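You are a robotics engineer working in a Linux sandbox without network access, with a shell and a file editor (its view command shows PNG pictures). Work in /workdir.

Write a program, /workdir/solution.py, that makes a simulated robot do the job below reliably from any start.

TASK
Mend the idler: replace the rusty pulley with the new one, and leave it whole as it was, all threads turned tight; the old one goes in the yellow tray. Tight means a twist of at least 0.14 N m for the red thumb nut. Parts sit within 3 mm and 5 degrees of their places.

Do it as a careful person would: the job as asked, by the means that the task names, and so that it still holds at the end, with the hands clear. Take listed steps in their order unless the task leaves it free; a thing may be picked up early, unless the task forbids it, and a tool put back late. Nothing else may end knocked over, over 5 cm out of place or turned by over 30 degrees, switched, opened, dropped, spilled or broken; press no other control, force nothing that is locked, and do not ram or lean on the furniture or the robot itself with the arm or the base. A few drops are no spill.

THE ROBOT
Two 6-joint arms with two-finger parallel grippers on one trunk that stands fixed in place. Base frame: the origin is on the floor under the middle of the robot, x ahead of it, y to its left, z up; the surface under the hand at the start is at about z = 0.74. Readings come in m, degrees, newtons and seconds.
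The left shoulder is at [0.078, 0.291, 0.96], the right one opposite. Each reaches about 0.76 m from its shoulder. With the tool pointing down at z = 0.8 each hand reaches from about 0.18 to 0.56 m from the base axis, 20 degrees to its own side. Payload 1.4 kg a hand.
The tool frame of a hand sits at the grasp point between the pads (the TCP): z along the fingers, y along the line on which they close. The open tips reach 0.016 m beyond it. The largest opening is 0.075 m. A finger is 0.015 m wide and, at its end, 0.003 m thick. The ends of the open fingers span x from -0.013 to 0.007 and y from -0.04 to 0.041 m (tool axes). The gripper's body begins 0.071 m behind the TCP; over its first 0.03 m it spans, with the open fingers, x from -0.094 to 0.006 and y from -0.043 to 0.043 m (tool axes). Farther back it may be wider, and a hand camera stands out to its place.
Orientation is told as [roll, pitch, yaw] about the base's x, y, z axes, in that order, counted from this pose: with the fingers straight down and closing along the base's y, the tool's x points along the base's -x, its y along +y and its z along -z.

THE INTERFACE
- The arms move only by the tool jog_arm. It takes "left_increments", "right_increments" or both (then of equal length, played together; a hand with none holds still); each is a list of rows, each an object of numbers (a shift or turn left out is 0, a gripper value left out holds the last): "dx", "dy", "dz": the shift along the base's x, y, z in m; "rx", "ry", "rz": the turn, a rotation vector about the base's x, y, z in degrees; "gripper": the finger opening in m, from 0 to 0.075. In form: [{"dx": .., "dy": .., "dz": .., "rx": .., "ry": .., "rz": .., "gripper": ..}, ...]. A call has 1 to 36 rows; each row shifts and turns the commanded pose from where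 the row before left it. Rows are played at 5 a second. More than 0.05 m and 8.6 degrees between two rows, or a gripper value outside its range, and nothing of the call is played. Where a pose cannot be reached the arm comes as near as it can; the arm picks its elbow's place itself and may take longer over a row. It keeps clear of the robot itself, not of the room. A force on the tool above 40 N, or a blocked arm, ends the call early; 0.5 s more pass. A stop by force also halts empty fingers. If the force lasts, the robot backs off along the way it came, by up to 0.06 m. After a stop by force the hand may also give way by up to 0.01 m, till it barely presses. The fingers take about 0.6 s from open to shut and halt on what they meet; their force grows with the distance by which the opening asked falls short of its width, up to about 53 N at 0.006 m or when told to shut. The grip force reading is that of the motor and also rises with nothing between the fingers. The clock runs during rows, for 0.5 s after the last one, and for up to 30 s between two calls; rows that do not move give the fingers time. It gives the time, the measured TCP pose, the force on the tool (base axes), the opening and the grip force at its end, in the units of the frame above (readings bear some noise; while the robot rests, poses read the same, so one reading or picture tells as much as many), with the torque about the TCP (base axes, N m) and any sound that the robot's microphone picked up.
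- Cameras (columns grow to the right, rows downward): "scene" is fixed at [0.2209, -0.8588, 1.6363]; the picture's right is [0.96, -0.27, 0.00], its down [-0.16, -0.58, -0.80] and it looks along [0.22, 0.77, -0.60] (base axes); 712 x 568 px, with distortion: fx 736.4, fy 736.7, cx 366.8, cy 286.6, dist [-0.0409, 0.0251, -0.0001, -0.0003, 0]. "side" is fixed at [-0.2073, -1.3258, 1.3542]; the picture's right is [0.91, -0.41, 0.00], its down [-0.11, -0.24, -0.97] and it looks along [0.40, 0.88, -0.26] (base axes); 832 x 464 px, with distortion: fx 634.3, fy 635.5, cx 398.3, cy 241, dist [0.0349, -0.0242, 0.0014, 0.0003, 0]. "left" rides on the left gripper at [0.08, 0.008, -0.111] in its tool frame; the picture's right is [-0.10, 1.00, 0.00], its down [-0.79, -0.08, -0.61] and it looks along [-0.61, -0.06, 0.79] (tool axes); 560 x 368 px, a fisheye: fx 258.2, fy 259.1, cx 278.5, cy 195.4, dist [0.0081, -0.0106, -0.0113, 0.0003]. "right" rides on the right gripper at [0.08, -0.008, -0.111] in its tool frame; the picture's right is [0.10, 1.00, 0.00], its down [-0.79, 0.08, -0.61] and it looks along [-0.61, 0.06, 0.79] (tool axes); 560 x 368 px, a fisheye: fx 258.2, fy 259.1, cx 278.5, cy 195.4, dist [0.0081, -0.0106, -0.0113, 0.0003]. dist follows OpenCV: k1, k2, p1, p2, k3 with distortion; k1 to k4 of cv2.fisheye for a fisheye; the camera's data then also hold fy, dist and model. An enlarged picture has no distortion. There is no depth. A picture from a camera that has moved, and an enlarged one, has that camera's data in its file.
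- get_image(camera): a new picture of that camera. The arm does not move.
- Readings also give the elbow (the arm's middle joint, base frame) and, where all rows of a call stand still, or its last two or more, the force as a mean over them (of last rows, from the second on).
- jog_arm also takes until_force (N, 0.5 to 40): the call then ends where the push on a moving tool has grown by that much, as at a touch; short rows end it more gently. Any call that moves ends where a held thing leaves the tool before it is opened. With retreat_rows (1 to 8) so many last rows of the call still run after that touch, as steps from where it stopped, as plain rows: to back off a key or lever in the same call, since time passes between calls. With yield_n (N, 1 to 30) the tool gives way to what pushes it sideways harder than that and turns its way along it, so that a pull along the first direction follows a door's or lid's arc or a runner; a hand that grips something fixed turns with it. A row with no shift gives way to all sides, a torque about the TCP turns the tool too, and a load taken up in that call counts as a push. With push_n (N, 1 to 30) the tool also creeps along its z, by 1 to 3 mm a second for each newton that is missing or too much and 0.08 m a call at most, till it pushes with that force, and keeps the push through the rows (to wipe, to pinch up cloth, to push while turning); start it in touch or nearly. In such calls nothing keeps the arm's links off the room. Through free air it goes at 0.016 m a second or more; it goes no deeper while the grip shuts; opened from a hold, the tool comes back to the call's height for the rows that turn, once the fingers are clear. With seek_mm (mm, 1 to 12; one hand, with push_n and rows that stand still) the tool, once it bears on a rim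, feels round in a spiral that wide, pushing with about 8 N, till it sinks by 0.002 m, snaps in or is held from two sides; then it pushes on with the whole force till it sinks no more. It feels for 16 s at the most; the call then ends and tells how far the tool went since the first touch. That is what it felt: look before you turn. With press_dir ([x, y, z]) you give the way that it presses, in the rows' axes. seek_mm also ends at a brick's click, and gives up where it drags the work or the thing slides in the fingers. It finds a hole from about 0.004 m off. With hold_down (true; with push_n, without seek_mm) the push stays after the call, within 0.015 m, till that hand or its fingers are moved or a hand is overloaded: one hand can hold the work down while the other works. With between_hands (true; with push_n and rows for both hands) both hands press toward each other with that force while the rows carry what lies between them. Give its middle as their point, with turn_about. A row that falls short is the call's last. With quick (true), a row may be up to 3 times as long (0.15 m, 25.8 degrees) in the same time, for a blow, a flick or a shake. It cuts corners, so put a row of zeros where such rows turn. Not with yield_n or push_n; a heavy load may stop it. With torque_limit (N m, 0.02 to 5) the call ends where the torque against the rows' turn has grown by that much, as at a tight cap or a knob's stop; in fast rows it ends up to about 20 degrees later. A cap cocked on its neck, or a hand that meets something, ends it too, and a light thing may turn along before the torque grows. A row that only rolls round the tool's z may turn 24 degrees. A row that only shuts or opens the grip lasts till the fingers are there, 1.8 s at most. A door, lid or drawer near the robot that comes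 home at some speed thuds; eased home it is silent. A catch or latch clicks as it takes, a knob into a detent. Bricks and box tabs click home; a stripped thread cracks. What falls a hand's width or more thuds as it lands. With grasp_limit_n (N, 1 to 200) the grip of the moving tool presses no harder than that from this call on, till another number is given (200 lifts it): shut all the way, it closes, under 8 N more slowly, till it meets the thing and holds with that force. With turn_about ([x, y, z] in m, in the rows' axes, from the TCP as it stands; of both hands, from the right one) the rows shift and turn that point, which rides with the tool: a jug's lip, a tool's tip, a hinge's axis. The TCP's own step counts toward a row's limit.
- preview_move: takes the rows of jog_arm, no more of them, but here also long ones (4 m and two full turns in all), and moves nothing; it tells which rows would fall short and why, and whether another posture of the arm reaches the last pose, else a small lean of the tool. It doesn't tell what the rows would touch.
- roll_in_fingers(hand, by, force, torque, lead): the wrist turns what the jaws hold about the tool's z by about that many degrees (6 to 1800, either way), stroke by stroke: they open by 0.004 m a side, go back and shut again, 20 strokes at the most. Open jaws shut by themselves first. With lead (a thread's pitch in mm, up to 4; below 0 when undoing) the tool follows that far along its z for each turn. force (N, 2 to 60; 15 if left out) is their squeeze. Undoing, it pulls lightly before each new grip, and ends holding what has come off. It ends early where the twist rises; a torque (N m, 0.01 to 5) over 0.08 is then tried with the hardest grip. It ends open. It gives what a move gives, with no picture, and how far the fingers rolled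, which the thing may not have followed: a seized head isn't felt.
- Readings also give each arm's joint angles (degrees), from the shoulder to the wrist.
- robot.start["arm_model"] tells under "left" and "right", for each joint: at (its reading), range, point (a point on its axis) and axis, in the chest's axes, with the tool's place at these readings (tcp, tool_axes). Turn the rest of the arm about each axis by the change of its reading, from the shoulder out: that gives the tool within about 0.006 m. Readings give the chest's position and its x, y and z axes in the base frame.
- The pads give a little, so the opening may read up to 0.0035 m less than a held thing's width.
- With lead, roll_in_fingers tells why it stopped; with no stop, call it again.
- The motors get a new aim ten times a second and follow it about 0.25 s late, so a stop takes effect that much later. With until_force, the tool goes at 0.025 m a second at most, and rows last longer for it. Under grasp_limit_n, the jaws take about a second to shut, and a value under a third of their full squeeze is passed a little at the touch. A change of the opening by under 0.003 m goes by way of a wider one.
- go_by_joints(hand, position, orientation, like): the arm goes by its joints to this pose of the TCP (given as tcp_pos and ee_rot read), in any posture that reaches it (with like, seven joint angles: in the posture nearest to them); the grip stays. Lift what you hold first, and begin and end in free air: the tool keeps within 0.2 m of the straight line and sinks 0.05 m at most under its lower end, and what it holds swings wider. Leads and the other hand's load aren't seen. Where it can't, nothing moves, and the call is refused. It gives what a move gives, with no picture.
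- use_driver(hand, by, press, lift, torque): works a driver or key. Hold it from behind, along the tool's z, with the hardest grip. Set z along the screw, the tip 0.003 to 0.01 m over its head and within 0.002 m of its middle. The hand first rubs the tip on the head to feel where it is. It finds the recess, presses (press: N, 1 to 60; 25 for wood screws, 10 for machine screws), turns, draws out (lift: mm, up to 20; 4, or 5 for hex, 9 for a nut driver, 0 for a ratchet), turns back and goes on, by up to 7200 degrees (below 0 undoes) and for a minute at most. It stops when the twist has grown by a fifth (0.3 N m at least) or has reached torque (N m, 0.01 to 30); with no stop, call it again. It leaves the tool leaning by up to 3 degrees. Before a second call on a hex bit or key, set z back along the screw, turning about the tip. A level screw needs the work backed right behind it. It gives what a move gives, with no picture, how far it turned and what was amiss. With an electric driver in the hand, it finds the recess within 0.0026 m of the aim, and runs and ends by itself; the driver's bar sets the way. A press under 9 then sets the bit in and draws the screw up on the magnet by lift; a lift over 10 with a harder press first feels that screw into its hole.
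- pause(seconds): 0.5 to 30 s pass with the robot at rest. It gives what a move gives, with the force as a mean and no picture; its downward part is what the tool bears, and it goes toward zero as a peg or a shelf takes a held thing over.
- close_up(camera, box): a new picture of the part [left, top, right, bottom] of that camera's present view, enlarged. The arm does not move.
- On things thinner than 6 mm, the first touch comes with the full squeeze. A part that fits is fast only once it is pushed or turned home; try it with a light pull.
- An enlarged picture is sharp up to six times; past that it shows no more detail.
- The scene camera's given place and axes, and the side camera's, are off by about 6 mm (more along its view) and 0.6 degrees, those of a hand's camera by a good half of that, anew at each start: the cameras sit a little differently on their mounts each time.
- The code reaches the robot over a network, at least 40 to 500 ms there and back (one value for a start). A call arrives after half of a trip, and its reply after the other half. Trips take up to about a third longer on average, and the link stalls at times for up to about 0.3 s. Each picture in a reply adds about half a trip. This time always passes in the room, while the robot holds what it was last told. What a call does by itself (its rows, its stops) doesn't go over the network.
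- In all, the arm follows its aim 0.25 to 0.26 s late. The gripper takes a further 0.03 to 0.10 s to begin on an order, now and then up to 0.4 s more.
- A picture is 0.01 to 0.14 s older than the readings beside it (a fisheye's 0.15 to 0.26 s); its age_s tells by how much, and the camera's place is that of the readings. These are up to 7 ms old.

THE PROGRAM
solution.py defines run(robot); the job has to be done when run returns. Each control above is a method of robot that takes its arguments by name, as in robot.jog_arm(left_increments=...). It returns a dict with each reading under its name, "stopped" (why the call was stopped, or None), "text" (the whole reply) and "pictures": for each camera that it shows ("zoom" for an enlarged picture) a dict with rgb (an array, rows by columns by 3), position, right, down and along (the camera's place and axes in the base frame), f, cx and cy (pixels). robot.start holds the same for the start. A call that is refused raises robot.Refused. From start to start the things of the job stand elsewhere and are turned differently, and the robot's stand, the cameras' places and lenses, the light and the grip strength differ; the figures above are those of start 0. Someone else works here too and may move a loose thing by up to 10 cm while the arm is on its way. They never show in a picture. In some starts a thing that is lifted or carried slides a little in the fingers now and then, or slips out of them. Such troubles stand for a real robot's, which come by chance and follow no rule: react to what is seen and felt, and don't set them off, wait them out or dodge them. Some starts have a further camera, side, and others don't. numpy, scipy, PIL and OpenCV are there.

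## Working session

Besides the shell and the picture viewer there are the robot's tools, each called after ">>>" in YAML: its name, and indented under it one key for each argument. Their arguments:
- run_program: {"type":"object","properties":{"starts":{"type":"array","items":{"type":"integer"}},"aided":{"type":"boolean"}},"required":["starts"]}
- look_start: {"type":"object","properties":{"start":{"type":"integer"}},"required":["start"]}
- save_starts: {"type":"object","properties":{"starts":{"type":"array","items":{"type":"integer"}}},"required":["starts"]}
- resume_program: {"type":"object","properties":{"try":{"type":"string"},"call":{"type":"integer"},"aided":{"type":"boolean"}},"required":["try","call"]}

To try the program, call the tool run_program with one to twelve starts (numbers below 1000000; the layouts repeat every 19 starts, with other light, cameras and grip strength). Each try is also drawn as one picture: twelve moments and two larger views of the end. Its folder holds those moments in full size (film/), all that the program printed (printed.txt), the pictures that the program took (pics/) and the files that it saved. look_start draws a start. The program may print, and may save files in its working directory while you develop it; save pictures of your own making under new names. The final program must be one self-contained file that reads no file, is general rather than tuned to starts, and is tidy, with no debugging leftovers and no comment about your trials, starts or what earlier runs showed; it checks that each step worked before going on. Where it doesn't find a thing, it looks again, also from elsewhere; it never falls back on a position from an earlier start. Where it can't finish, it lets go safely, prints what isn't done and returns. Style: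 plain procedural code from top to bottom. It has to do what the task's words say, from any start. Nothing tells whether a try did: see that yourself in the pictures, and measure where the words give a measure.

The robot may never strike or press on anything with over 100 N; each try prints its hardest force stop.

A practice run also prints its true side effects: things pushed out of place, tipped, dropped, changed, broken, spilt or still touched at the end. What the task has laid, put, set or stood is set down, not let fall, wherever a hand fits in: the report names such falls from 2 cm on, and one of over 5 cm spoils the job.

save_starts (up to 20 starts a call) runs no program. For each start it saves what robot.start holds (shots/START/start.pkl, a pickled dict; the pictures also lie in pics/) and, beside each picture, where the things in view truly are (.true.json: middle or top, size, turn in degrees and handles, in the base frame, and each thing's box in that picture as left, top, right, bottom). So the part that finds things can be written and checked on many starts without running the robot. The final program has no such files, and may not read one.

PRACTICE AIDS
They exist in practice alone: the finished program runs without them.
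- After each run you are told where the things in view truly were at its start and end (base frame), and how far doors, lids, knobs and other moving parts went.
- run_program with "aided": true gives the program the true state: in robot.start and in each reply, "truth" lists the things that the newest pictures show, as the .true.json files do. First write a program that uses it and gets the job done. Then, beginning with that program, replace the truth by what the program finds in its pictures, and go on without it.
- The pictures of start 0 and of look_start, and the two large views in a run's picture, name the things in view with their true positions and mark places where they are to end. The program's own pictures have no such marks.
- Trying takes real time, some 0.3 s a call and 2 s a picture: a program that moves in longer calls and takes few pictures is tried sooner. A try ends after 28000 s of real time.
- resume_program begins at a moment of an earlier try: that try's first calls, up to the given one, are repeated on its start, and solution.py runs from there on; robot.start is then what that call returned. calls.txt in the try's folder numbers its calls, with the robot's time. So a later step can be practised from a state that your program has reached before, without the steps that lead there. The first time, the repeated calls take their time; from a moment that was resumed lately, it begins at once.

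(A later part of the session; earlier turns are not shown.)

```bash
cd /workdir; cat src/e_idler.py src/f_loose.py
```

```text
# ---------------------------------------------------------------- colours

# A tint is the logarithms of red and of blue over green. These are their ranges, counted from the table's tint.
COLOURS = {'bare': [(-0.14, 0.2), (-0.17, 0.11)], 'grey': [(-0.3, 0.03), (0.12, 0.55)], 'yellow': [(-0.15, 0.3), (-4, -0.3)],
           'rust': [(0.25, 0.9), (-0.9, 0.15)], 'red': [(0.8, 4), (-0.1, 2)], 'blue': [(-4, -0.3), (0.5, 4)]}
CELL = 3.0


def level_grid(x_range, y_range):
    x, y = np.meshgrid(np.arange(*x_range, CELL), np.arange(*y_range, CELL))
    return np.dstack([x, y, 0 * x])


GROUND = level_grid((-399, 400), (-240, 261))


def tints_at(picture, points):
    """The tints of rows of points in the camera's frame; not a number where the picture shows nothing."""
    level = np.log(cv2.GaussianBlur(picture['rgb'].astype('f4'), (0, 0), 0.7) + 6)
    tints = np.where(level.max(2, keepdims=True) > np.log(18), level[..., ::2] - level[..., 1:2], np.nan)
    spots = np.where(points[..., 2:] > 0.3 * length(points)[..., None], pixels(picture, points), -10)
    return cv2.remap(tints, spots.astype('f4'), None, cv2.INTER_LINEAR, borderValue=(np.nan, np.nan))


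def coloured(tints, colour):
    least, most = np.transpose(COLOURS[colour])
    return ((tints > least) & (tints < most)).all(-1)


# ---------------------------------------------------------------- the things of the job

def new_job(robot):
    """A thing's frame is its pose, or None while it is held or not known; its hint is the pose where it was last."""
    def thing(shape, x=0.0, z=0.0, seated=True):
        seat = pose(LEVEL, [x, 0, z])
        return SimpleNamespace(**shape, seat=seat, frame=seat if seated else None, hint=pose(LEVEL, [0, 100, 0]))
    job = SimpleNamespace(robot=robot, arms=[new_arm(robot, side) for side in ('left', 'right')], arm=None,
                          nuts=[thing(NUT, x, NUT_SEAT) for x in (STUD_X, -STUD_X)], bridge=thing(BRIDGE, 0, BRIDGE_SEAT),
                          rusty=thing(RUSTY, STUD_X, PULLEY_SEAT), new=thing(PULLEY, STUD_X, PULLEY_SEAT, seated=False),
                          tray=thing(TRAY, seated=False), bare=np.zeros(GROUND.shape[:2], bool))
    job.things = [*job.nuts, job.bridge, job.rusty, job.new, job.tray]
    return job


def solids_of(job, but=None, margin=0):
    known = [thing for thing in job.things if thing.frame is not None and thing is not but]
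    return [solid + [0, 0, 0, margin] for thing in known for solid in placed(thing.solids, thing.frame)]


def forget(thing):
    if thing.frame is not None:
        thing.hint, thing.frame = thing.frame, None


def whereabouts(job, part):
    """Whether a part is on the 'idler' in its place, in the 'tray', on the 'table' or 'elsewhere'."""
    off, middle = inverse(part.seat) @ part.frame, apply(part.frame, part.height / 2 * UP)
    if length(off[:2, 3]) < 2.5 and length(off[:2, 0] - [1, 0]) < (9 if part.round else 0.07) and lean(off) < 5 and off[2, 3] < part.play:
        return 'idler'
    if middle[2] > 22:
        return 'elsewhere'
    return 'tray' if (abs(apply(inverse(job.tray.frame), middle)[:2]) < job.tray.patch).all() else 'table'


# ---------------------------------------------------------------- finding the idler

def spot_idler(picture):
    """How well the best place with two red nuts over a blue rail matches, and its pose in the base frame."""
    grid, view = level_grid((150, 750), (-650, 650)) + TABLE_HEIGHT * UP, inverse(camera_pose(picture))
    table = np.nanmedian(tints_at(picture, apply(view, grid)), (0, 1))
    nuts, bridge, rail = (cv2.blur(coloured(tints_at(picture, apply(view, grid + z * UP)) - table, colour).astype('f4'), (size, size))
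                          for colour, z, size in (('red', 91, 7), ('blue', 80, 5), ('blue', 24, 5)))
    best = (0.0, np.eye(4))
    for yaw in range(0, 180, 4):
        def at(layer, x):
            return np.roll(layer, np.round(-x * yawed(yaw)[:2, 0] / CELL).astype(int), (1, 0))
        ends = [sum(at(rail, s * x) for x in (66, 78, 90)) / 3 for s in (-1, 1)]
        score = np.sqrt(abs(at(nuts, STUD_X) * at(nuts, -STUD_X))) * (0.2 + ends[0] + ends[1] + bridge)
        score[length(grid[..., :2] - [60, 0]) > 640] = 0
        _, top, _, (column, row) = cv2.minMaxLoc(score)
        if top > best[0]:
            best = (top, pose(yawed(yaw), grid[row, column]))
    return best


def see_idler(job, arm, rough=False):
    """The idler's pose in the frame of the hand's camera, or None."""
    idler = SimpleNamespace(outline=idler_outline, solids=IDLER_SOLIDS + solids_of(job, margin=1))
    guess, spread = inverse(camera(arm)), [10, 10, 10, 3.5, 3.5, 3.5]
    picture = close_up(arm, apply(guess, IDLER_BOX), margin=20 if rough else 6)
    guesses = [deeper(guess, depth) for depth in (-4, -2, 0, 2, 4)]
    frame, quality = match_shape(picture, idler, guesses, 8, spread, screens(arm), 1.0, 3)
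    if quality < 0.8:
        guesses = [deeper(guess @ pose(turn([roll, pitch, yaw])), depth) for roll in (-4, 0, 4) for pitch in (-4, 0, 4)
                   for yaw in (-6, -3, 0, 3, 6) for depth in (-16, -8, 0, 8, 16)]
        wider = match_shape(picture, idler, guesses, 30, spread, screens(arm), 1.4, 8)
        frame, quality = wider if wider[1] > quality else (frame, quality)
    return frame if quality > 0.65 else None


def learn(arm, idler):
    """Adds a view of the idler to those from which the arm's joint errors and the idler's place are reckoned."""
    arm.views.append((joints_for(arm, read_pose(arm))[0], inverse(arm.mount @ idler)))
    first = forward(arm, arm.views[0][0])[0] @ inverse(arm.views[0][1])

    def idler_in_base(values):
        return pose(yawed(heading(first[:, 0]) + values[9]), [*(first[:2, 3] + values[6:8]), TABLE_HEIGHT + values[8]])

    def misfit(values):
        errors = [inverse(idler_in_base(values) @ tool) @ forward(arm, joints + values[:6])[0] for joints, tool in arm.views]
        return np.concatenate([np.r_[error[:3, 3] / 0.8, turn_vector(error[:3, :3]) / 0.15] for error in errors]
                              + [values / [2, 2, 2, 2, 2, 2, 30, 30, 2, 6]])
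    values = least_squares(misfit, np.zeros(10)).x
    arm.offsets, arm.base = values[:6], inverse(idler_in_base(values))


def study_idler(job, arm):
    """Looks at the idler from afar and then from several sides, and so learns the arm's errors."""
    yaw, away = outward(arm, np.zeros(3)), length(apply(arm.base, arm.shoulder)[:2])
    for side in (0, 25, -25):
        if not arm.knows_mount:
            travel(arm, hand_pose(200 * UP - yawed(yaw)[:, 0] * max(away - 270, 0), yaw + side, 0), 190, [grip(75), REST])
            find_mount(arm)
    if not arm.knows_mount:
        raise Mishap('the hand camera does not show the fingers clearly')
    travel(arm, hand_pose(170 * UP - yawed(yaw)[:, 0] * 70, yaw, 12), 160)
    picture = overview(arm)
    score, found = spot_idler(picture)
    if score > 0.5 and length(apply(arm.base, found[:3, 3])) < 80:
        arm.base = inverse(found @ pose(yawed(180 * ((arm.base @ found)[0, 0] < 0))))
    around = GROUND[None, (length(GROUND) < 200) & (GROUND[..., 1] > -90) & (length(GROUND) > 110)]
    arm.table_tint = np.nanmedian(tints_at(picture, apply(inverse(camera(arm)), around)), (0, 1))
    for side, tilt, back, height in ((0, 15, 50, 150), (-45, 22, 30, 135), (45, 22, 30, 135), (0, 30, 20, 130), (20, 10, 60, 140)):
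        if len(arm.views) < 4:
            go(arm, hand_pose(height * UP - yawed(yaw + side)[:, 0] * back, yaw + side, tilt))
            idler = see_idler(job, arm, rough=not arm.views)
            if idler is not None:
                learn(arm, idler)
    if len(arm.views) < 3:
        raise Mishap('the idler is not seen clearly')


def use(job, arm):
    """Makes this the working arm, with the other one out of its way."""
    if job.arm is not arm:
        withdraw(job.arms[arm is job.arms[0]])
        job.arm = arm
    if len(arm.views) < 3:
        study_idler(job, arm)
        for other in job.arms:
            other.base = other.base if other.views else arm.base


def find_idler(job):
    """Finds the idler in any camera's picture, if need be in new ones with the arms drawn aside."""
    pictures = job.robot.start['pictures']
    score, found = spot_idler(pictures['scene'])
    if score < 1:
        for arm in job.arms:
            withdraw(arm)
        pictures = [job.robot.get_image(camera=name)['pictures'][name] for name in pictures]
        score, found = max(map(spot_idler, pictures), key=lambda entry: entry[0])
    if score < 0.5:
        raise Stuck('the idler is not found')
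    for arm in job.arms:
        arm.base = inverse(found @ pose(yawed(180 * (found[:2, 1] @ found[:2, 3] > 0))))


def find_rust(job):
    """Tells from the colour of their rims on which stud the rusty pulley sits."""
    arm = min(job.arms, key=lambda arm: length(apply(arm.base, arm.shoulder)))
    use(job, arm)
    travel(arm, hand_pose([0, 50, 130], -90, 25))
    idler = take_bearings(job, arm)
    picture, eye = close_up(arm, apply(idler, corners(50, 20, 45, 90))), inverse(idler)[:3, 3]
    rims = {x: [ring(12.5, z, 20, x, middle=heading(eye - [x, 0, 0]), span=150)[:, :3] for z in (62, 65, 68)] for x in (STUD_X, -STUD_X)}
    rust = {x: coloured(tints_at(picture, apply(idler, rim)) - arm.table_tint, 'rust').mean() for x, rim in rims.items()}
    x = max(rust, key=rust.get)
    if rust[x] < rust[-x] + 0.2:
        raise Mishap('no rusty pulley is seen under the bridge')
    job.rusty.frame = job.rusty.seat = job.new.seat = pose(LEVEL, [x, 0, PULLEY_SEAT])


def take_bearings(job, arm):
    """Corrects the arm's reckoning by a look at the idler, and gives the idler's pose in the camera's frame."""
    idler = see_idler(job, arm)
    if idler is None:
        raise Mishap('the idler is not seen clearly')
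    arm.base = shifted(arm.base, NUT_SEAT * UP - apply(camera(arm) @ idler, NUT_SEAT * UP))
    return idler


# ---------------------------------------------------------------- finding loose things

VIEWPOINTS = np.array([[x, y, 200.0] for x, y in ((0, 140), (0, 20), (170, 90), (-170, 90), (140, -20), (-140, -20), (280, 70), (-280, 70))])


def blinds(job, arm, view, but=None, margin=0):
    """All that is known to stand in the way of the camera's view, in its frame."""
    return screens(arm) + placed(IDLER_SOLIDS + solids_of(job, but, margin), view)


def survey(job, arm, thing):
    """Takes a picture of the table, notes where it is bare, and gives its tints at the height of the thing."""
    picture, view = overview(arm), inverse(camera(arm))
    seen = apply(view, GROUND + min(0.7 * thing.height, 12) * UP)
    tints = tints_at(picture, seen) - arm.table_tint
    shown = ~np.isnan(tints[..., 0])
    shown[shown] = ~hidden(seen[shown], np.zeros(3), [solid + [0, 0, 0, 2] for solid in blinds(job, arm, view, thing)])
    job.bare[shown] = coloured(tints, 'bare')[shown]
    return np.where(shown[..., None], tints, np.nan)


def likely_places(tints, thing):
    """The poses, best first, at which a patch of the thing's colour and size lies on free ground."""
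    own = coloured(tints, thing.colour)
    evidence = own.astype('f4') - (~own & (coloured(tints, 'bare') | coloured(tints, 'yellow')))
    cells, yaws, scores = level_grid((-90, 91), (-90, 91)), [0] if thing.round else range(0, 180, 6), []
    for yaw in yaws:
        beyond = (abs(cells @ yawed(yaw))[..., :2] - thing.patch).max(-1)
        core, rim = beyond < 0, (beyond > 9) & (beyond < 18)
        kernel = cv2.GaussianBlur(core / core.sum() - rim / rim.sum(), (0, 0), 0.5 + min(thing.patch) / 20)
        scores.append(cv2.filter2D(evidence, -1, kernel, borderType=cv2.BORDER_CONSTANT))
    score, places = np.max(scores, axis=0), []
    while len(places) < 4 and score.max() > 1.05:
        cell = np.unravel_index(score.argmax(), score.shape)
        yaw = yaws[np.argmax([layer[cell] for layer in scores])]
        place = pose(yawed(yaw + 180 * (yawed(yaw)[:, 0] @ thing.hint[:3, 0] < 0)), GROUND[cell])
        places.append((length((place - thing.hint)[:2, 3]) / 1500 - score[cell], place))
        score[length(GROUND - GROUND[cell]) < 22 + max(thing.patch)] = 0
    return [place for _, place in sorted(places, key=lambda entry: entry[0])]


def see_part(job, arm, part, guesses, within, view):
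    """The pose in which an enlarged picture shows a part near the guessed ones, or None."""
    picture = close_up(arm, apply(view @ guesses[0], part.box + np.sign(part.box - part.box.mean(0)) * 0.7 * within))
    spread = [4, 4, 4, 2, 2, 1e-3 if part.round else 4]
    grain = max(0.6, (view @ guesses[0])[2, 3] / 350)
    frame, quality = match_shape(picture, part, [view @ guess for guess in guesses], within, spread, blinds(job, arm, view, part), grain)
    return inverse(view) @ frame if quality > 0.55 else None


def see_on_table(job, arm, part, guess):
    """Looks closely at a part that should lie near a pose on the table or in the tray; tells whether it does."""
    view = inverse(camera(arm))
    guesses = [guess @ pose(yawed(yaw)) for yaw in ([0] if part.round else [0, -6, 6, -12, 12])]
    guesses = [inverse(view) @ deeper(view @ guess, depth) for guess in guesses for depth in (0, -7, 7)]
    frame = see_part(job, arm, part, guesses, 20, view)
    if frame is None or abs(frame[2, 3]) > 0.07 * length((view @ frame)[:3, 3]) + TRAY_FLOOR:
        return False
    part.frame, sight = frame, frame[:3, 3] - camera(arm)[:3, 3]
    floor = TRAY_FLOOR * (job.tray.frame is not None and whereabouts(job, part) == 'tray')
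    part.frame = pose(yawed(heading(frame[:, 0])), frame[:3, 3] + sight * (floor - frame[2, 3]) / sight[2])
    return True


def see_on_stud(job, arm, part):
    """Looks closely at a part that should be on its stud, at any height; tells whether it is."""
    guesses = [shifted(part.seat, height * UP) for height in np.arange(0, STUD_TOP + 2 - part.seat[2, 3], 3)]
    frame = see_part(job, arm, part, guesses, 5, take_bearings(job, arm))
    if frame is not None:
        part.frame = frame
    return frame is not None


def look_for(job, arm, thing):
    """Looks for a thing on the table from where the hand is; tells whether it was found."""
    for place in likely_places(survey(job, arm, thing), thing):
        if thing is job.tray:
            thing.frame = place
            return True
        if see_on_table(job, arm, thing, place):
            return True
    return False


def locate(job, thing):
    """Looks for a thing from one place after another, beginning near where it was last."""
    forget(thing)
    if thing is not job.tray and length((thing.hint - thing.seat)[:2, 3]) < 25:
        travel(job.arm, hand_pose(thing.seat[:3, 3] * [1, 1, 0] + 125 * UP, outward(job.arm, thing.seat[:3, 3]), 22))
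        if see_on_stud(job, job.arm, thing):
            return
    for aside in (0, 40, -40):
        for point in sorted(VIEWPOINTS, key=lambda point: length((point - thing.hint[:3, 3])[:2])):
            views = [(arm, hand_pose(point, outward(arm, point) + aside, 15)) for arm in job.arms if arm is job.arm or not job.arm.load]
            arm, view = min(views, key=lambda entry: shortfall(*entry) + 25 * (entry[0] is not job.arm))
            if shortfall(arm, view) < 40:
                use(job, arm)
                travel(arm, view, 190)
                if look_for(job, arm, thing):
                    return
    raise Stuck(f'the {thing.name} is not found')
```

```bash
cd /workdir; cat src/g_plan.py src/h_handle.py src/i_nuts.py src/y_job.py
```

```text
# ---------------------------------------------------------------- choosing how to hold and where to put

SPARE_OPENING = 18.0


def grasps(part):
    """The ways to hold a part, as its pose in the tool's frame, each with what speaks against it."""
    return [(inverse(hand_pose(part.grip * UP, yaw, tilt)), abs(tilt - 22) / 8)
            for tilt in (22, 12, 31, 40, 47) for yaw in ([0] if part.round else [0, 180])]


def stance(job, arm, part, frame, grasp, any_heading):
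    """The cost and the pose of the tool that best holds a part by this grasp at this place."""
    solids = [TABLE_SOLID] + IDLER_SOLIDS + solids_of(job, part)
    hand, options = hand_points(part.width + SPARE_OPENING), []
    for yaw in range(0, 360, 12) if any_heading else [0]:
        tool = pose(yawed(yaw) @ frame[:3, :3], frame[:3, 3]) @ inverse(grasp)
        aside = abs(wrapped(heading(tool[:, 1]) - 90 - outward(arm, frame[:3, 3])))
        if aside < 100:
            points = apply(tool, hand)
            gaps = np.array([distance_to([solid], points).min() for solid in solids])
            column, row = ((points[points[:, 2] < 40] - GROUND[0, 0])[:, :2] / CELL).astype(int).clip(0, np.subtract(job.bare.shape[::-1], 1)).T
            clutter = (~job.bare[row, column]).sum() / 40
            if gaps.min() > 0.3:
                options.append((aside / 30 + (10 - gaps[1:]).clip(0).max() + clutter, tool))
    for cost, tool in sorted(options, key=lambda option: option[0]):
        if shortfall(arm, tool) < 0.3 and shortfall(arm, shifted(tool, 35 * UP)) < 1:
            return cost, tool
    return np.inf, None


def tool_for(job, arm, part, frame, grasp, any_heading):
    tool = stance(job, arm, part, frame, grasp, any_heading)[1]
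    if tool is None:
        raise Mishap('the hand does not fit there')
    return tool


def tray_spot(job, arm):
    """A pose in the middle of the tray, or on its near side if it is far off."""
    shoulder = apply(inverse(job.tray.frame) @ arm.base, arm.shoulder)[:2]
    return job.tray.frame @ pose(LEVEL, [*shoulder.clip([-15, -8], [15, 8]) * (length(shoulder) > 560), TRAY_FLOOR])


def table_spot(job, arm, part, wish):
    """A pose on the bare table, near the wished place, with room round it for the part and the fingers."""
    taken = distance_to(IDLER_SOLIDS + solids_of(job), GROUND.reshape(-1, 3) + 7 * UP).reshape(job.bare.shape) < 6
    free = cv2.morphologyEx(job.bare.astype('u1'), cv2.MORPH_CLOSE, np.ones((3, 3))) * ~taken
    room = CELL * cv2.distanceTransform(np.pad(free, 1), cv2.DIST_L2, 5)[1:-1, 1:-1] - part.box[:, 0].max()
    cost = length((GROUND - wish)[..., :2]) + 10 * (35 - room).clip(0) + 3 * (abs(GROUND[..., 1] - 90) - 55).clip(0)
    for _ in range(12):
        cell = np.unravel_index(cost.argmin(), cost.shape)
        if room[cell] > 12 and stance(job, arm, part, pose(LEVEL, GROUND[cell]), arm.grasp, True)[0] < 12:
            return pose(LEVEL, GROUND[cell])
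        cost[length(GROUND - GROUND[cell]) < 30] = np.inf
    raise Mishap('no free spot is seen on the table')


def plan(job, part, place):
    """The arm and the grasp for taking a part to a place, or to the table if no arm manages the whole way."""
    options = []
    for arm in sorted(job.arms, key=lambda arm: arm is not job.arm):
        for grasp, effort in grasps(part):
            effort += 15 * (arm is not job.arm)
            if all(effort < option[0] for option in options):
                effort += stance(job, arm, part, part.frame, grasp, part.round)[0]
                goal = {'idler': part.seat, 'tray': tray_spot(job, arm)}.get(place)
                onward = 0 if goal is None else stance(job, arm, part, goal, grasp, part.round)[0]
                options.append((effort + min(onward, 100), arm, grasp, place if onward < 100 else 'table'))
    effort, arm, grasp, place = min(options, key=lambda option: option[0])
    if effort == np.inf:
        raise Stuck(f'no hand gets at the {part.name}')
    return arm, grasp, place


# ---------------------------------------------------------------- taking and putting

def see_load(arm):
    """Measures how the held part sits between the fingers."""
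    part, guess = arm.load, inverse(arm.mount) @ arm.grasp
    picture, spread = close_up(arm, apply(guess, part.box * 1.3), 12), [4, 4, 4, 6, 6, 1e-3 if part.round else 4]
    fingers = screens(arm, with_load=False)
    frame, quality = match_shape(picture, part, [deeper(guess, depth) for depth in (0, -2.5, 2.5, -5, 5)], 9, spread, fingers, 0.6, 5)
    if quality < (0.8 if part.round else 0.6):
        axis = inverse(arm.grasp)[:3, 1]
        guesses = [deeper(guess @ pose(turn(axis * angle)), depth) for angle in range(-32, 33, 8) for depth in (0, -6, 6)]
        frame, quality = max((frame, quality), match_shape(picture, part, guesses, 14, spread, fingers, 0.7, 6), key=lambda fit: fit[1])
    if quality < 0.45:
        raise Mishap('it is not seen clearly between the fingers')
    arm.grasp = arm.mount @ frame


def look_again(job, arm, part):
    """Makes sure, from close above, that a part is where it should be."""
    on_idler = length(part.frame[:2, 3] - part.seat[:2, 3]) < 10 and part.frame[2, 3] > part.seat[2, 3] - 5
    if not (see_on_stud(job, arm, part) if on_idler else see_on_table(job, arm, part, part.frame)):
        forget(part)
        raise Mishap('it is not where it should be')


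def resting_pose(job, part):
    """A part's pose, rid of the errors of measuring it where it is known to sit square on its stud."""
    return shifted(part.seat, max(0, part.frame[2, 3] - part.seat[2, 3]) * UP) if whereabouts(job, part) == 'idler' else part.frame


def pick_up(job, arm, part, grasp):
    for _ in range(4):
        expected = part.frame
        tool = tool_for(job, arm, part, resting_pose(job, part), grasp, part.round)
        travel(arm, shifted(tool, 40 * UP), then=[grip(part.width + SPARE_OPENING), REST])
        look_again(job, arm, part)
        if length((part.frame - expected)[:2, 3]) < 8:
            break
    frame = resting_pose(job, part)
    descend(arm, tool_for(job, arm, part, frame, grasp, part.round))
    play(arm, [grip(0), REST], grasp_limit_n=200)
    forget(part)
    if not -5 < opening(arm) - part.width < 2.5:
        let_go(arm, part)
        raise Mishap('the fingers did not close on it')
    arm.load, arm.grasp = part, inverse(tool_pose(arm)) @ frame
    if frame[2, 3] > part.seat[2, 3] - 5:
        rise(arm, 4)
        height = max(STUD_TOP - frame[2, 3], 6)
        if slide(arm, height, 6, give=4.5) < height - 4.5:
            let_go(arm, part)
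            raise Mishap('it does not come off')
    rise(arm, 25)


def let_go(arm, part, frame=None):
    """Opens the fingers and draws them up; frame is where the part should then be."""
    part.frame, arm.load = frame, None
    play(arm, [grip(part.width + SPARE_OPENING), REST])
    rise(arm, 40)


def set_down(job, arm, place):
    """Sets the held part down in the tray or on a free spot of the table."""
    part = arm.load
    spot = tray_spot(job, arm) if place == 'tray' else table_spot(job, arm, part, part.seat[:3, 3] * [2.5, 0, 0] + [0, 90, 0])
    for _ in range(4):
        travel(arm, shifted(tool_for(job, arm, part, spot, arm.grasp, True), 110 * UP))
        if place == 'table':
            survey(job, arm, part)
        elif not look_for(job, arm, job.tray):
            locate(job, job.tray)
        aimed, spot = spot, tray_spot(job, arm) if place == 'tray' else table_spot(job, arm, part, spot[:3, 3])
        if length((spot - aimed)[:3, 3]) < 25:
            break
    see_load(arm)
    tool = tool_for(job, arm, part, spot, arm.grasp, True)
    go(arm, shifted(tool, 50 * UP), shifted(tool, 8 * UP), stride=15)
    if slide(arm, -17, 2.5) < -14.5:
        raise Mishap('the table is not felt')
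    frame = tool_pose(arm) @ arm.grasp
    let_go(arm, part, pose(yawed(heading(frame[:, 0])), [*frame[:2, 3], spot[2, 3]]))
    look_again(job, arm, part)


def line_up(job, arm, tool, goal):
    """Brings the held part, by sight, to a pose just over the studs; gives the tool's pose that does so."""
    for attempt in range(8):
        approach = pose(yawed(2) @ tool[:3, :3], tool[:3, 3] + 10 * UP + 4 * yawed(outward(arm, goal[:3, 3]))[:, 1])
        go(arm, approach, shifted(tool, 4 * UP), tool, stride=6)
        see_load(arm)
        idler = see_idler(job, arm)
        if idler is None:
            raise Mishap('the idler is not seen clearly')
        seen = inverse(arm.mount @ idler) @ arm.grasp
        askew = np.degrees(np.cross(seen[:3, 2], UP)) if arm.load.round else turn_vector(goal[:3, :3] @ seen[:3, :3].T)
        off = goal[:3, 3] - seen[:3, 3]
        if length(off[:2]) < 0.35 + 0.06 * attempt and abs(off[2]) < 1.2 and length(askew[:2]) < 2 and abs(askew[2]) < 1:
            return tool
        tool = pose(turn(askew) @ seen[:3, :3], goal[:3, 3]) @ inverse(seen) @ tool
        if shortfall(arm, tool) > 2:
            raise Mishap('it sits too far askew in the fingers')
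    raise Mishap('it does not come into line with the stud')


def put_on(job, arm):
    """Lowers the held part over its stud as far as it slides."""
    part = arm.load
    over = shifted(part.seat, (STUD_TOP + 2.5 - part.seat[2, 3]) * UP)
    travel(arm, shifted(tool_for(job, arm, part, part.seat, arm.grasp, part.round), (over[2, 3] - part.seat[2, 3] + 20) * UP))
    see_load(arm)
    tool = shifted(tool_for(job, arm, part, part.seat, arm.grasp, part.round), (over[2, 3] - part.seat[2, 3] + 3) * UP)
    ahead = yawed(heading(tool[:, 1]) - 90)[:, 0]
    for search in (0, 0, 1, -1, 2, -2):
        tool = line_up(job, arm, tool, shifted(over, 0.8 * search * ahead))
        came = slide(arm, -8, 4)
        if came < -5.3:
            break
    else:
        raise Mishap('it does not go over the stud')
    slide(arm, part.seat[2, 3] - over[2, 3] - came - 5, 3 if part.threaded else 4, give=2.5 if part.threaded else 3.5)
    let_go(arm, part, part.seat)
    look_again(job, arm, part)


# ---------------------------------------------------------------- turning the nuts

SQUEEZE = 36.0
TIGHT = 0.2


def sweep(arm, nut):
    """The hand's tilt and the headings, in rising order, through which this arm can turn a nut."""
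    point = nut.seat[:3, 3] + (nut.grip + THREAD) * UP
    yaws = outward(arm, point) + np.arange(-70, 71, 20)
    return max(((tilt, [yaw for yaw in yaws if shortfall(arm, hand_pose(point, yaw, tilt)) < 0.3]) for tilt in (22, 32, 40)),
               key=lambda entry: len(entry[1]))


def nut_height(job, nut):
    """Brings a hand over a nut and measures how far it is above the bridge."""
    arm = max(job.arms, key=lambda arm: min(len(sweep(arm, nut)[1]), 5) + 0.5 * (arm is job.arm))
    tilt, yaws = sweep(arm, nut)
    if len(yaws) < 2:
        raise Stuck('no hand can turn the thumb nut')
    use(job, arm)
    travel(arm, hand_pose(nut.seat[:3, 3] + 40 * UP, np.mean(yaws), tilt), then=[grip(nut.width + SPARE_OPENING), REST])
    look_again(job, arm, nut)
    if whereabouts(job, nut) != 'idler':
        raise Mishap('it does not sit square on its stud')
    return nut.frame[2, 3] - NUT_SEAT


def spin(arm, nut, travel_by):
    """Turns a nut, stroke by stroke, so that it travels by so much along its stud; above 0 undoes it."""
    undoing = travel_by > 0
    tilt, yaws = sweep(arm, nut)
    yaws = np.array(yaws if undoing else yaws[::-1])
    lead = (yaws - yaws[0]) / 360 * PITCH
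    point = np.array([*nut.seat[:2, 3], max(nut.frame[2, 3], NUT_SEAT) + nut.grip])
    go(arm, hand_pose(point + 25 * UP, yaws[0], tilt))
    descend(arm, hand_pose(point, yaws[0], tilt))
    for _ in range(int(np.ceil(travel_by / lead[-1]))):
        forth = [hand_pose(point + (height - 1.5 * (not undoing)) * UP, yaw, tilt) for yaw, height in zip(yaws, lead)]
        point = point + lead[-1] * UP
        back = [hand_pose(point, yaw, tilt) for yaw in yaws[-2::-1]]
        play(arm, [grip(0), *forth, REST, grip(nut.width + 12), *back, REST], quick=True, grasp_limit_n=200 if undoing else SQUEEZE)
        take_up_lag(arm)


def unscrew(job, nut):
    height = nut_height(job, nut)
    spin(job.arm, nut, max(THREAD - height, 0) + 0.5)
    if nut_height(job, nut) < THREAD - 1:
        raise Mishap('it has not come up far enough')


def twist_at(arm, point, yaw, tilt):
    """Turns the hand to a heading and gives the torque that it feels about the vertical through a point."""
    play(arm, [hand_pose(point, yaw, tilt), REST], quick=True)
    force, torque = (arm.base[:3, :3] @ reading(arm, name) for name in ('ft_force', 'wrist_torque'))
    return (torque + np.cross((tool_pose(arm)[:3, 3] - point) / 1000, force))[2]


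def tighten(arm, nut):
    """Turns a nut in short steps till two grips in a row feel it tight; the grip is light enough to slip before the thread suffers."""
    tilt, yaws = sweep(arm, nut)
    point, steps = nut.seat[:3, 3] + (nut.grip + 0.7) * UP, [yaws[-1] - 8, *yaws[-2::-1]]
    go(arm, hand_pose(point + 25 * UP, yaws[-1], tilt))
    descend(arm, hand_pose(point, yaws[-1], tilt))
    idle = [twist_at(arm, point, yaw, tilt) for yaw in steps]
    yaw, turned, was_tight = steps[-1], 0, False
    while turned < 5 * 360:
        play(arm, [grip(nut.width + 12), *(hand_pose(point, back, tilt) for back in yaws if back > yaw), REST], quick=True)
        take_up_lag(arm)
        if was_tight is None:
            return True
        play(arm, [grip(0), REST], grasp_limit_n=SQUEEZE if turned < 3 * 360 else 200)
        for yaw, friction in zip(steps, idle):
            tight = twist_at(arm, point, yaw, tilt) - friction > TIGHT
            if tight:
                break
        turned += yaws[-1] - yaw
        was_tight = None if tight and was_tight and yaw == steps[0] else tight
    return False


def screw_down(job, nut):
    height = nut_height(job, nut)
    while height > 2.3:
        travel_by = min(height - 1.9, 2.5)
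        spin(job.arm, nut, -travel_by)
        before, height = height, nut_height(job, nut)
        if travel_by > 1.5 and before - height < 0.5:
            raise Mishap('its thread does not take')
    tight = tighten(job.arm, nut)
    if abs(nut_height(job, nut)) > 1 or not tight:
        raise Mishap('it is not tight on the bridge')


# ---------------------------------------------------------------- the job

def free_hand(job):
    """Sets down what the working hand still holds, and opens it."""
    arm = job.arm
    if arm and arm.load:
        set_down(job, arm, 'table')
    elif arm and opening(arm) < 32:
        play(arm, [grip(42), REST])


def bring(job, part, place):
    """Takes a part from wherever it is to the 'idler', the 'tray' or the 'table', and sees that it is there."""
    for _ in range(4):
        if part.frame is None:
            locate(job, part)
        if whereabouts(job, part) == place:
            return
        if part.threaded and whereabouts(job, part) == 'idler':
            unscrew(job, part)
        arm, grasp, next_place = plan(job, part, place)
        use(job, arm)
        pick_up(job, arm, part, grasp)
        if next_place == 'idler':
            put_on(job, arm)
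        else:
            set_down(job, arm, next_place)
    raise Mishap(f'it does not get to the {place}')


def fit_nut(job, nut):
    bring(job, nut, 'idler')
    screw_down(job, nut)


def check_tray(job):
    locate(job, job.tray)
    locate(job, job.rusty)
    bring(job, job.rusty, 'tray')


def persist(job, name, action, arguments):
    """Does one step of the job, and begins it anew after each mishap."""
    for _ in range(8):
        try:
            free_hand(job)
            return action(job, *arguments)
        except Mishap as mishap:
            print(f'{name}: {mishap}')
    raise Stuck('the step failed again and again')


def clear_away(job):
    """Leaves the hand empty and out of the way, whatever has happened."""
    for _ in range(3):
        try:
            free_hand(job)
            if job.arm:
                withdraw(job.arm)
            return
        except (Mishap, Stuck, job.robot.Refused) as trouble:
            print(f'clearing away: {trouble}')


def run(robot):
    job = new_job(robot)
    first, second = job.nuts
    steps = [('find the idler', find_idler), ('find the rusty pulley', find_rust),
             ('find the tray', locate, job.tray), ('find the new pulley', locate, job.new),
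             ('take the first nut off', bring, first, 'table'), ('take the second nut off', bring, second, 'table'),
             ('take the bridge off', bring, job.bridge, 'table'), ('put the rusty pulley in the tray', bring, job.rusty, 'tray'),
             ('put the new pulley on', bring, job.new, 'idler'), ('put the bridge on', bring, job.bridge, 'idler'),
             ('screw the first nut tight', fit_nut, first), ('screw the second nut tight', fit_nut, second),
             ('see that the rusty pulley is in the tray', check_tray)]
    try:
        while steps:
            name, action, *arguments = steps[0]
            persist(job, name, action, arguments)
            steps.pop(0)
        print('The idler is mended.')
    except (Stuck, robot.Refused) as trouble:
        print(f'Stopped: {trouble}. Not done: {", ".join(step[0] for step in steps)}.')
    clear_away(job)
```

```bash
cd /workdir; cat dev/full.py dev/mk.sh dev/lg.sh; cat dev/new.py; ls runs
```

```text
DEV=open('dev.txt','w',buffering=1);J=[None];_print=print
def say(*a):
    r=J[0].robot if J[0] else None
    t=[e['r']['time_s'] for e in LOG[-40:] if 'time_s' in e.get('r',{})]
    _print('c%d t%.0f'%(r.n if r else 0,t[-1] if t else 0),*a,file=DEV)
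def print(*a): _print(' '.join(map(str,a))[-400:]);say('**',*a)
def brief(x):
    if isinstance(x,SimpleNamespace): return getattr(x,'name',getattr(x,'side',''))
    if isinstance(x,np.ndarray) and x.shape==(4,4): return '<%s y%.0f l%.1f>'%(x[:3,3].round(1),heading(x[:,0]),lean(x))
    if isinstance(x,(float,np.floating)): return '%.2f'%x
    if isinstance(x,(tuple,list)): return ' '.join(brief(y) for y in x[:4])
    return str(x)
def trace(name,before=False,after=True,args=None):
    f=globals()[name]
    def g(*a,**k):
        s=' '.join(brief(x) for i,x in enumerate(a) if args is None or i in args)
        if before: say('>',name,s)
        r=f(*a,**k)
        if after: say(' ',name,s,'=',brief(r))
        return r
    globals()[name]=g
_new_job=new_job
def new_job(robot): J[0]=_new_job(robot);return J[0]
_match=match_shape
def match_shape(picture,shape,guesses,within,spread,screens=(),*a,**k):
    T,q=_match(picture,shape,guesses,within,spread,screens,*a,**k);name=getattr(shape,'name','idler' if shape.solids else 'fingers')
    arm=J[0].arm
    note('match',id=picture.get('id'),name=name,T=T,q=q,screens=screens,guess=guesses[0],cam=camera(arm),held=arm.load is shape,mount=arm.mount)
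    say('    fit',name,'p%s q%.2f'%(picture.get('id'),q),'off',(inverse(guesses[0])@T)[:3,3].round(1),turn_vector((inverse(guesses[0])@T)[:3,:3]).round(1));return T,q
_survey=survey
def survey(job,arm,thing):
    r=_survey(job,arm,thing);note('survey',id=NP[0],name=thing.name,cam=camera(arm),tint=arm.table_tint,tints=r.astype('f2'),bare=np.packbits(job.bare));return r
_slide=slide
def slide(arm,*a,**k):
    r=_slide(arm,*a,**k);say('  slide',a,k,'came %.1f'%r,'z %.1f'%((tool_pose(arm)@arm.grasp)[2,3]),'F',reading(arm,'ft_force'),'w %.1f'%opening(arm));return r
_persist=persist
def persist(job,name,action,arguments):
    say('=====',name)
    pickle.dump((name,job.robot.n,dump(job)),open('state%02d.pkl'%len([e for e in LOG if e['kind']=='step']),'wb'));note('step',name=name,call=job.robot.n)
    return _persist(job,name,action,arguments)
def dump(job):
    return dict(arms=[{k:v for k,v in vars(a).items() if k not in('robot','load')} for a in job.arms],arm=[a is job.arm for a in job.arms],bare=job.bare,things=[dict(frame=t.frame,hint=t.hint,seat=t.seat) for t in job.things])
for n in ('pick_up','put_on','set_down','spin','tighten','locate','line_up'): trace(n,True,n in('tighten',),(1,2))
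for n in ('nut_height','plan','table_spot','likely_places','whereabouts'): trace(n,args=(1,2) if n!='likely_places' else (1,))
trace('twist_at',args=(2,));trace('see_part',args=(2,))
run=guarded(run)
#!/bin/bash
cd /workdir; cat src/[a-y]_*.py dev/wrap.py "$@" > solution.py; python3 -c "import ast;ast.parse(open('solution.py').read())"
#!/bin/bash
# lg.sh run from to
grep -v "twist_at\|whereabouts" /workdir/runs/$1/dev.txt | awk -v a=$2 -v b=$3 '{c=substr($1,2)+0; if(c>=a&&c<=b)print}' | grep -v "${4:-fit idler}" | sed 's/  */ /g; s/np.float64//g' | cut -c1-${5:-125}
import glob,pickle,time
for f in sorted(glob.glob('/workdir/src/[a-y]_*.py')): exec(compile(open(f).read(),f,'exec'))
np.set_printoptions(suppress=True,linewidth=200,precision=2)
def mm(T): return pose(T[:3,:3],T[:3,3]*1000)
def overlay(p,shape,T,screens=(),k=2,full=False):
    _,u,_=shown_edges(p,shape,T,list(screens))
    if full or not len(u): lo=np.array([0,0]);hi=np.array(p['rgb'].shape[1::-1])
    else:
        c=(u.min(0)+u.max(0))/2;s=(u.max(0)-u.min(0)).max()/2+20
        lo=np.maximum(c-s,0).astype(int);hi=np.minimum(c+s,560).astype(int)
    k=500/(hi-lo).max()
    im=cv2.resize(p['rgb'][lo[1]:hi[1],lo[0]:hi[0],::-1],None,fx=k,fy=k,interpolation=cv2.INTER_CUBIC)
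    im=(255*(im/255)**0.65).astype('u1')
    for a in (u-lo+0.5)*k-0.5: cv2.circle(im,tuple((a*8).astype(int).tolist()),10,(0,255,0),-1,cv2.LINE_AA,3)
    o=np.zeros((500,500,3),'u1');o[:im.shape[0],:im.shape[1]]=im[:500,:500];return o
def sheet(ims,cols,name='/workdir/m1.png',w=None):
    ims=list(ims)+[ims[0]*0]*(-len(ims)%cols)
    o=np.vstack([np.hstack(ims[i:i+cols]) for i in range(0,len(ims),cols)])
    if w: o=cv2.resize(o,None,fx=w/o.shape[1],fy=w/o.shape[1],interpolation=cv2.INTER_AREA)
    cv2.imwrite(name,o)
def pfit(views,outline,x0,solids,reaches=(6,4,3,2,2),sd=1.0):
    x=np.array(x0,float)
    for reach in reaches:
        A=[];b=[];tot=0
        for p,T,scr in views:
            eye=inverse(T)[:3,3];E=outline(x,eye);ok=~hidden(E[:,:3],eye,solids+placed(scr,inverse(T)))
            u=pixels(p,apply(T,E[:,:3]));d=pixels(p,apply(T,E[:,:3]+.1*E[:,3:]))-u;n=np.stack([d[:,1],-d[:,0]],1)/length(d)[:,None]
            ok&=inside(p,u)
            if not ok.any(): continue
            off,st=nearest_edges(p,u[ok],n[ok],reach);tot+=ok.sum()
            Jx=np.stack([((pixels(p,apply(T,outline(x+1e-4*np.eye(len(x))[k],eye)[:,:3]))-u)*n).sum(1)[ok]/1e-4 for k in range(len(x))],1)
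            A.append(Jx[st>4]);b.append(off[st>4])
        A=np.vstack(A);b=np.concatenate(b);d=np.zeros(len(x))
        for sc in np.geomspace(reach,.4,6):
            w=0.3/(sc**2+(b-A@d)**2);H=A.T@(w[:,None]*A)+np.eye(len(x))/sd**2;d=np.linalg.solve(H,A.T@(w*b)-(x-x0)/sd**2)
        x+=d
    print(x.round(2),np.sqrt(np.diag(np.linalg.inv(H))).round(2),round((np.abs(b-A@d)<.8).sum()/tot,2));return x
def loadrun(run):
    run=glob.glob('/workdir/runs/%03d_*'%run)[0] if isinstance(run,int) else run
    L=pickle.load(open(run+'/log.pkl','rb'));P={}
    class Pics(dict):
        def __missing__(s,i):
            p=dict(P[i]);p['rgb']=cv2.imread(run+'/p%03d.png'%i)[...,::-1].copy();s[i]=p;return p
    for e in L:
        if 'p' in e: P[e['p']['id']]=e['p']
    return L,Pics()
def truths(t):
    """true idler frame in base, and list of (name, centre in idler frame, entry)"""
    b=[e for e in t if e['name']=='idler bridge'][0];r=[e for e in t if e['name']=='rusty pulley'][0]
    yaw=b['yaw']+180*(yawed(b['yaw'])[:2,0]@np.subtract(r['centre'],b['centre'])[:2]<0)
    return pose(yawed(yaw),[b['centre'][0]*1000,b['centre'][1]*1000,740])
def shot(n):
    import json
    s=pickle.load(open('/workdir/shots/%d/start.pkl'%n,'rb'));t=[]
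    for f in glob.glob('/workdir/shots/%d/**/*.true.json'%n,recursive=True):
        j=json.load(open(f));t+=[e for e in (j if isinstance(j,list) else j.get('things',j)) if 'centre' in e]
    return s,t
002_start0
003_start14
004_start3
004_start5
005_start0
005_start1
005_start10
005_start11
005_start2
005_start3
005_start4
005_start5
005_start6
005_start7
005_start8
005_start9
006_start14
006_start4
006_start7
007_start7
008_start7
009_start7
010_start7
011_start7
012_start7
013_start20
013_start21
013_start27
013_start28
013_start30
013_start32
013_start33
013_start34
013_start35
013_start36
014_start0
014_start11
014_start14
014_start2
015_start0
016_start40
016_start46
016_start49
016_start51
016_start52
016_start53
016_start54
016_start55
```

```bash
cd /workdir; cat dev/wrap.py; ls runs/016_start54 | head -30; grep -n '\*\*' runs/016_start54/dev.txt | cut -c1-220 | head -30
```

```text
import pickle,time,os,traceback
np.set_printoptions(suppress=True,linewidth=200,precision=2)
LOG=[];NP=[0]
class Proxy:
    def __init__(s,robot): s._r=robot;s.start=robot.start;s.Refused=robot.Refused;s.n=0
    def __getattr__(s,name):
        def call(**kw):
            r=getattr(s._r,name)(**kw);s.n+=1
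            e=dict(kind=name,call=s.n,kw=kw,r={k:v for k,v in r.items() if k!='pictures'})
            for c,p in r.get('pictures',{}).items():
                NP[0]+=1;p['id']=NP[0];cv2.imwrite('p%03d.png'%NP[0],p['rgb'][...,::-1]);e['p']={k:v for k,v in p.items() if k!='rgb'}
            LOG.append(e)
            if r.get('stopped'): print('  [call %d t%.0f] STOP'%(s.n,r['time_s']),r['stopped'])
            for k,v in r.items():
                if v and ('sound' in k or 'heard' in k): print('  [call %d t%.0f] SOUND'%(s.n,r.get('time_s',0)),v)
            return r
        return call
def note(kind,**kw): LOG.append(dict(kind=kind,**kw))
def show(a,t=''):
    e=read_pose(a);print(t,'c%d t%.0f'%(a.robot.n,a.reply['time_s']),'lag',(e-a.command)[:3,3].round(1),turn_vector(e[:3,:3]@a.command[:3,:3].T).round(1),'F',reading(a,'ft_force'),'T',reading(a,'wrist_torque'),'w %.1f'%opening(a),reading(a,'gripper_force'))
def guarded(f):
    def run(robot):
        t=time.process_time()
        try: f(Proxy(robot))
        except Exception: print(traceback.format_exc())
        finally: pickle.dump(LOG,open('log.pkl','wb'));print('cpu %.0f s, pics %d'%(time.process_time()-t,NP[0]))
    return run
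calls.txt
dev.txt
film
film.png
log.pkl
p001.png
p002.png
p003.png
p004.png
p005.png
p006.png
p007.png
p008.png
p009.png
p010.png
p011.png
p012.png
p013.png
p014.png
p015.png
p016.png
p017.png
p018.png
p019.png
p020.png
p021.png
p022.png
p023.png
p024.png
p025.png
132:c187 t410 **   [call 187 t410] STOP stopped in row 3 (left hand): the force on the tool passed its limit at 40 N (the readings are from after the stop); the commanded pose is now the measured one
133:c187 t410 ** put the new pulley on: the arm stopped: stopped in row 3 (left hand): the force on the tool passed its limit at 40 N (the readings are from after the stop); the commanded pose is now the measured one
136:c188 t412 **   [call 188 t412] STOP stopped in row 4 (left hand): the force on the tool passed its limit at 40 N (the readings are from after the stop); the commanded pose is now the measured one
137:c188 t412 ** put the new pulley on: the arm stopped: stopped in row 4 (left hand): the force on the tool passed its limit at 40 N (the readings are from after the stop); the commanded pose is now the measured one
140:c189 t413 **   [call 189 t413] STOP stopped in row 3 (left hand): the force on the tool passed its limit at 40 N (the readings are from after the stop); the commanded pose is now the measured one
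141:c189 t413 ** put the new pulley on: the arm stopped: stopped in row 3 (left hand): the force on the tool passed its limit at 40 N (the readings are from after the stop); the commanded pose is now the measured one
144:c190 t415 **   [call 190 t415] STOP stopped in row 3 (left hand): the force on the tool passed its limit at 40 N (the readings are from after the stop); the commanded pose is now the measured one
145:c190 t415 ** put the new pulley on: the arm stopped: stopped in row 3 (left hand): the force on the tool passed its limit at 40 N (the readings are from after the stop); the commanded pose is now the measured one
148:c191 t416 **   [call 191 t416] STOP stopped in row 4 (left hand): the force on the tool passed its limit at 40 N (the readings are from after the stop); the commanded pose is now the measured one
149:c191 t416 ** put the new pulley on: the arm stopped: stopped in row 4 (left hand): the force on the tool passed its limit at 40 N (the readings are from after the stop); the commanded pose is now the measured one
156:c196 t422 ** put the new pulley on: the hand does not fit there
158:c196 t422 ** put the new pulley on: no free spot is seen on the table
160:c196 t422 ** put the new pulley on: no free spot is seen on the table
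161:c196 t422 ** Stopped: the step failed again and again. Not done: put the new pulley on, put the bridge on, screw the first nut tight, screw the second nut tight, see that the rusty pulley is in the tray.
163:c196 t422 ** clearing away: no free spot is seen on the table
165:c196 t422 ** clearing away: no free spot is seen on the table
167:c196 t422 ** clearing away: no free spot is seen on the table
168:c196 t422 ** cpu 23 s, pics 45
```

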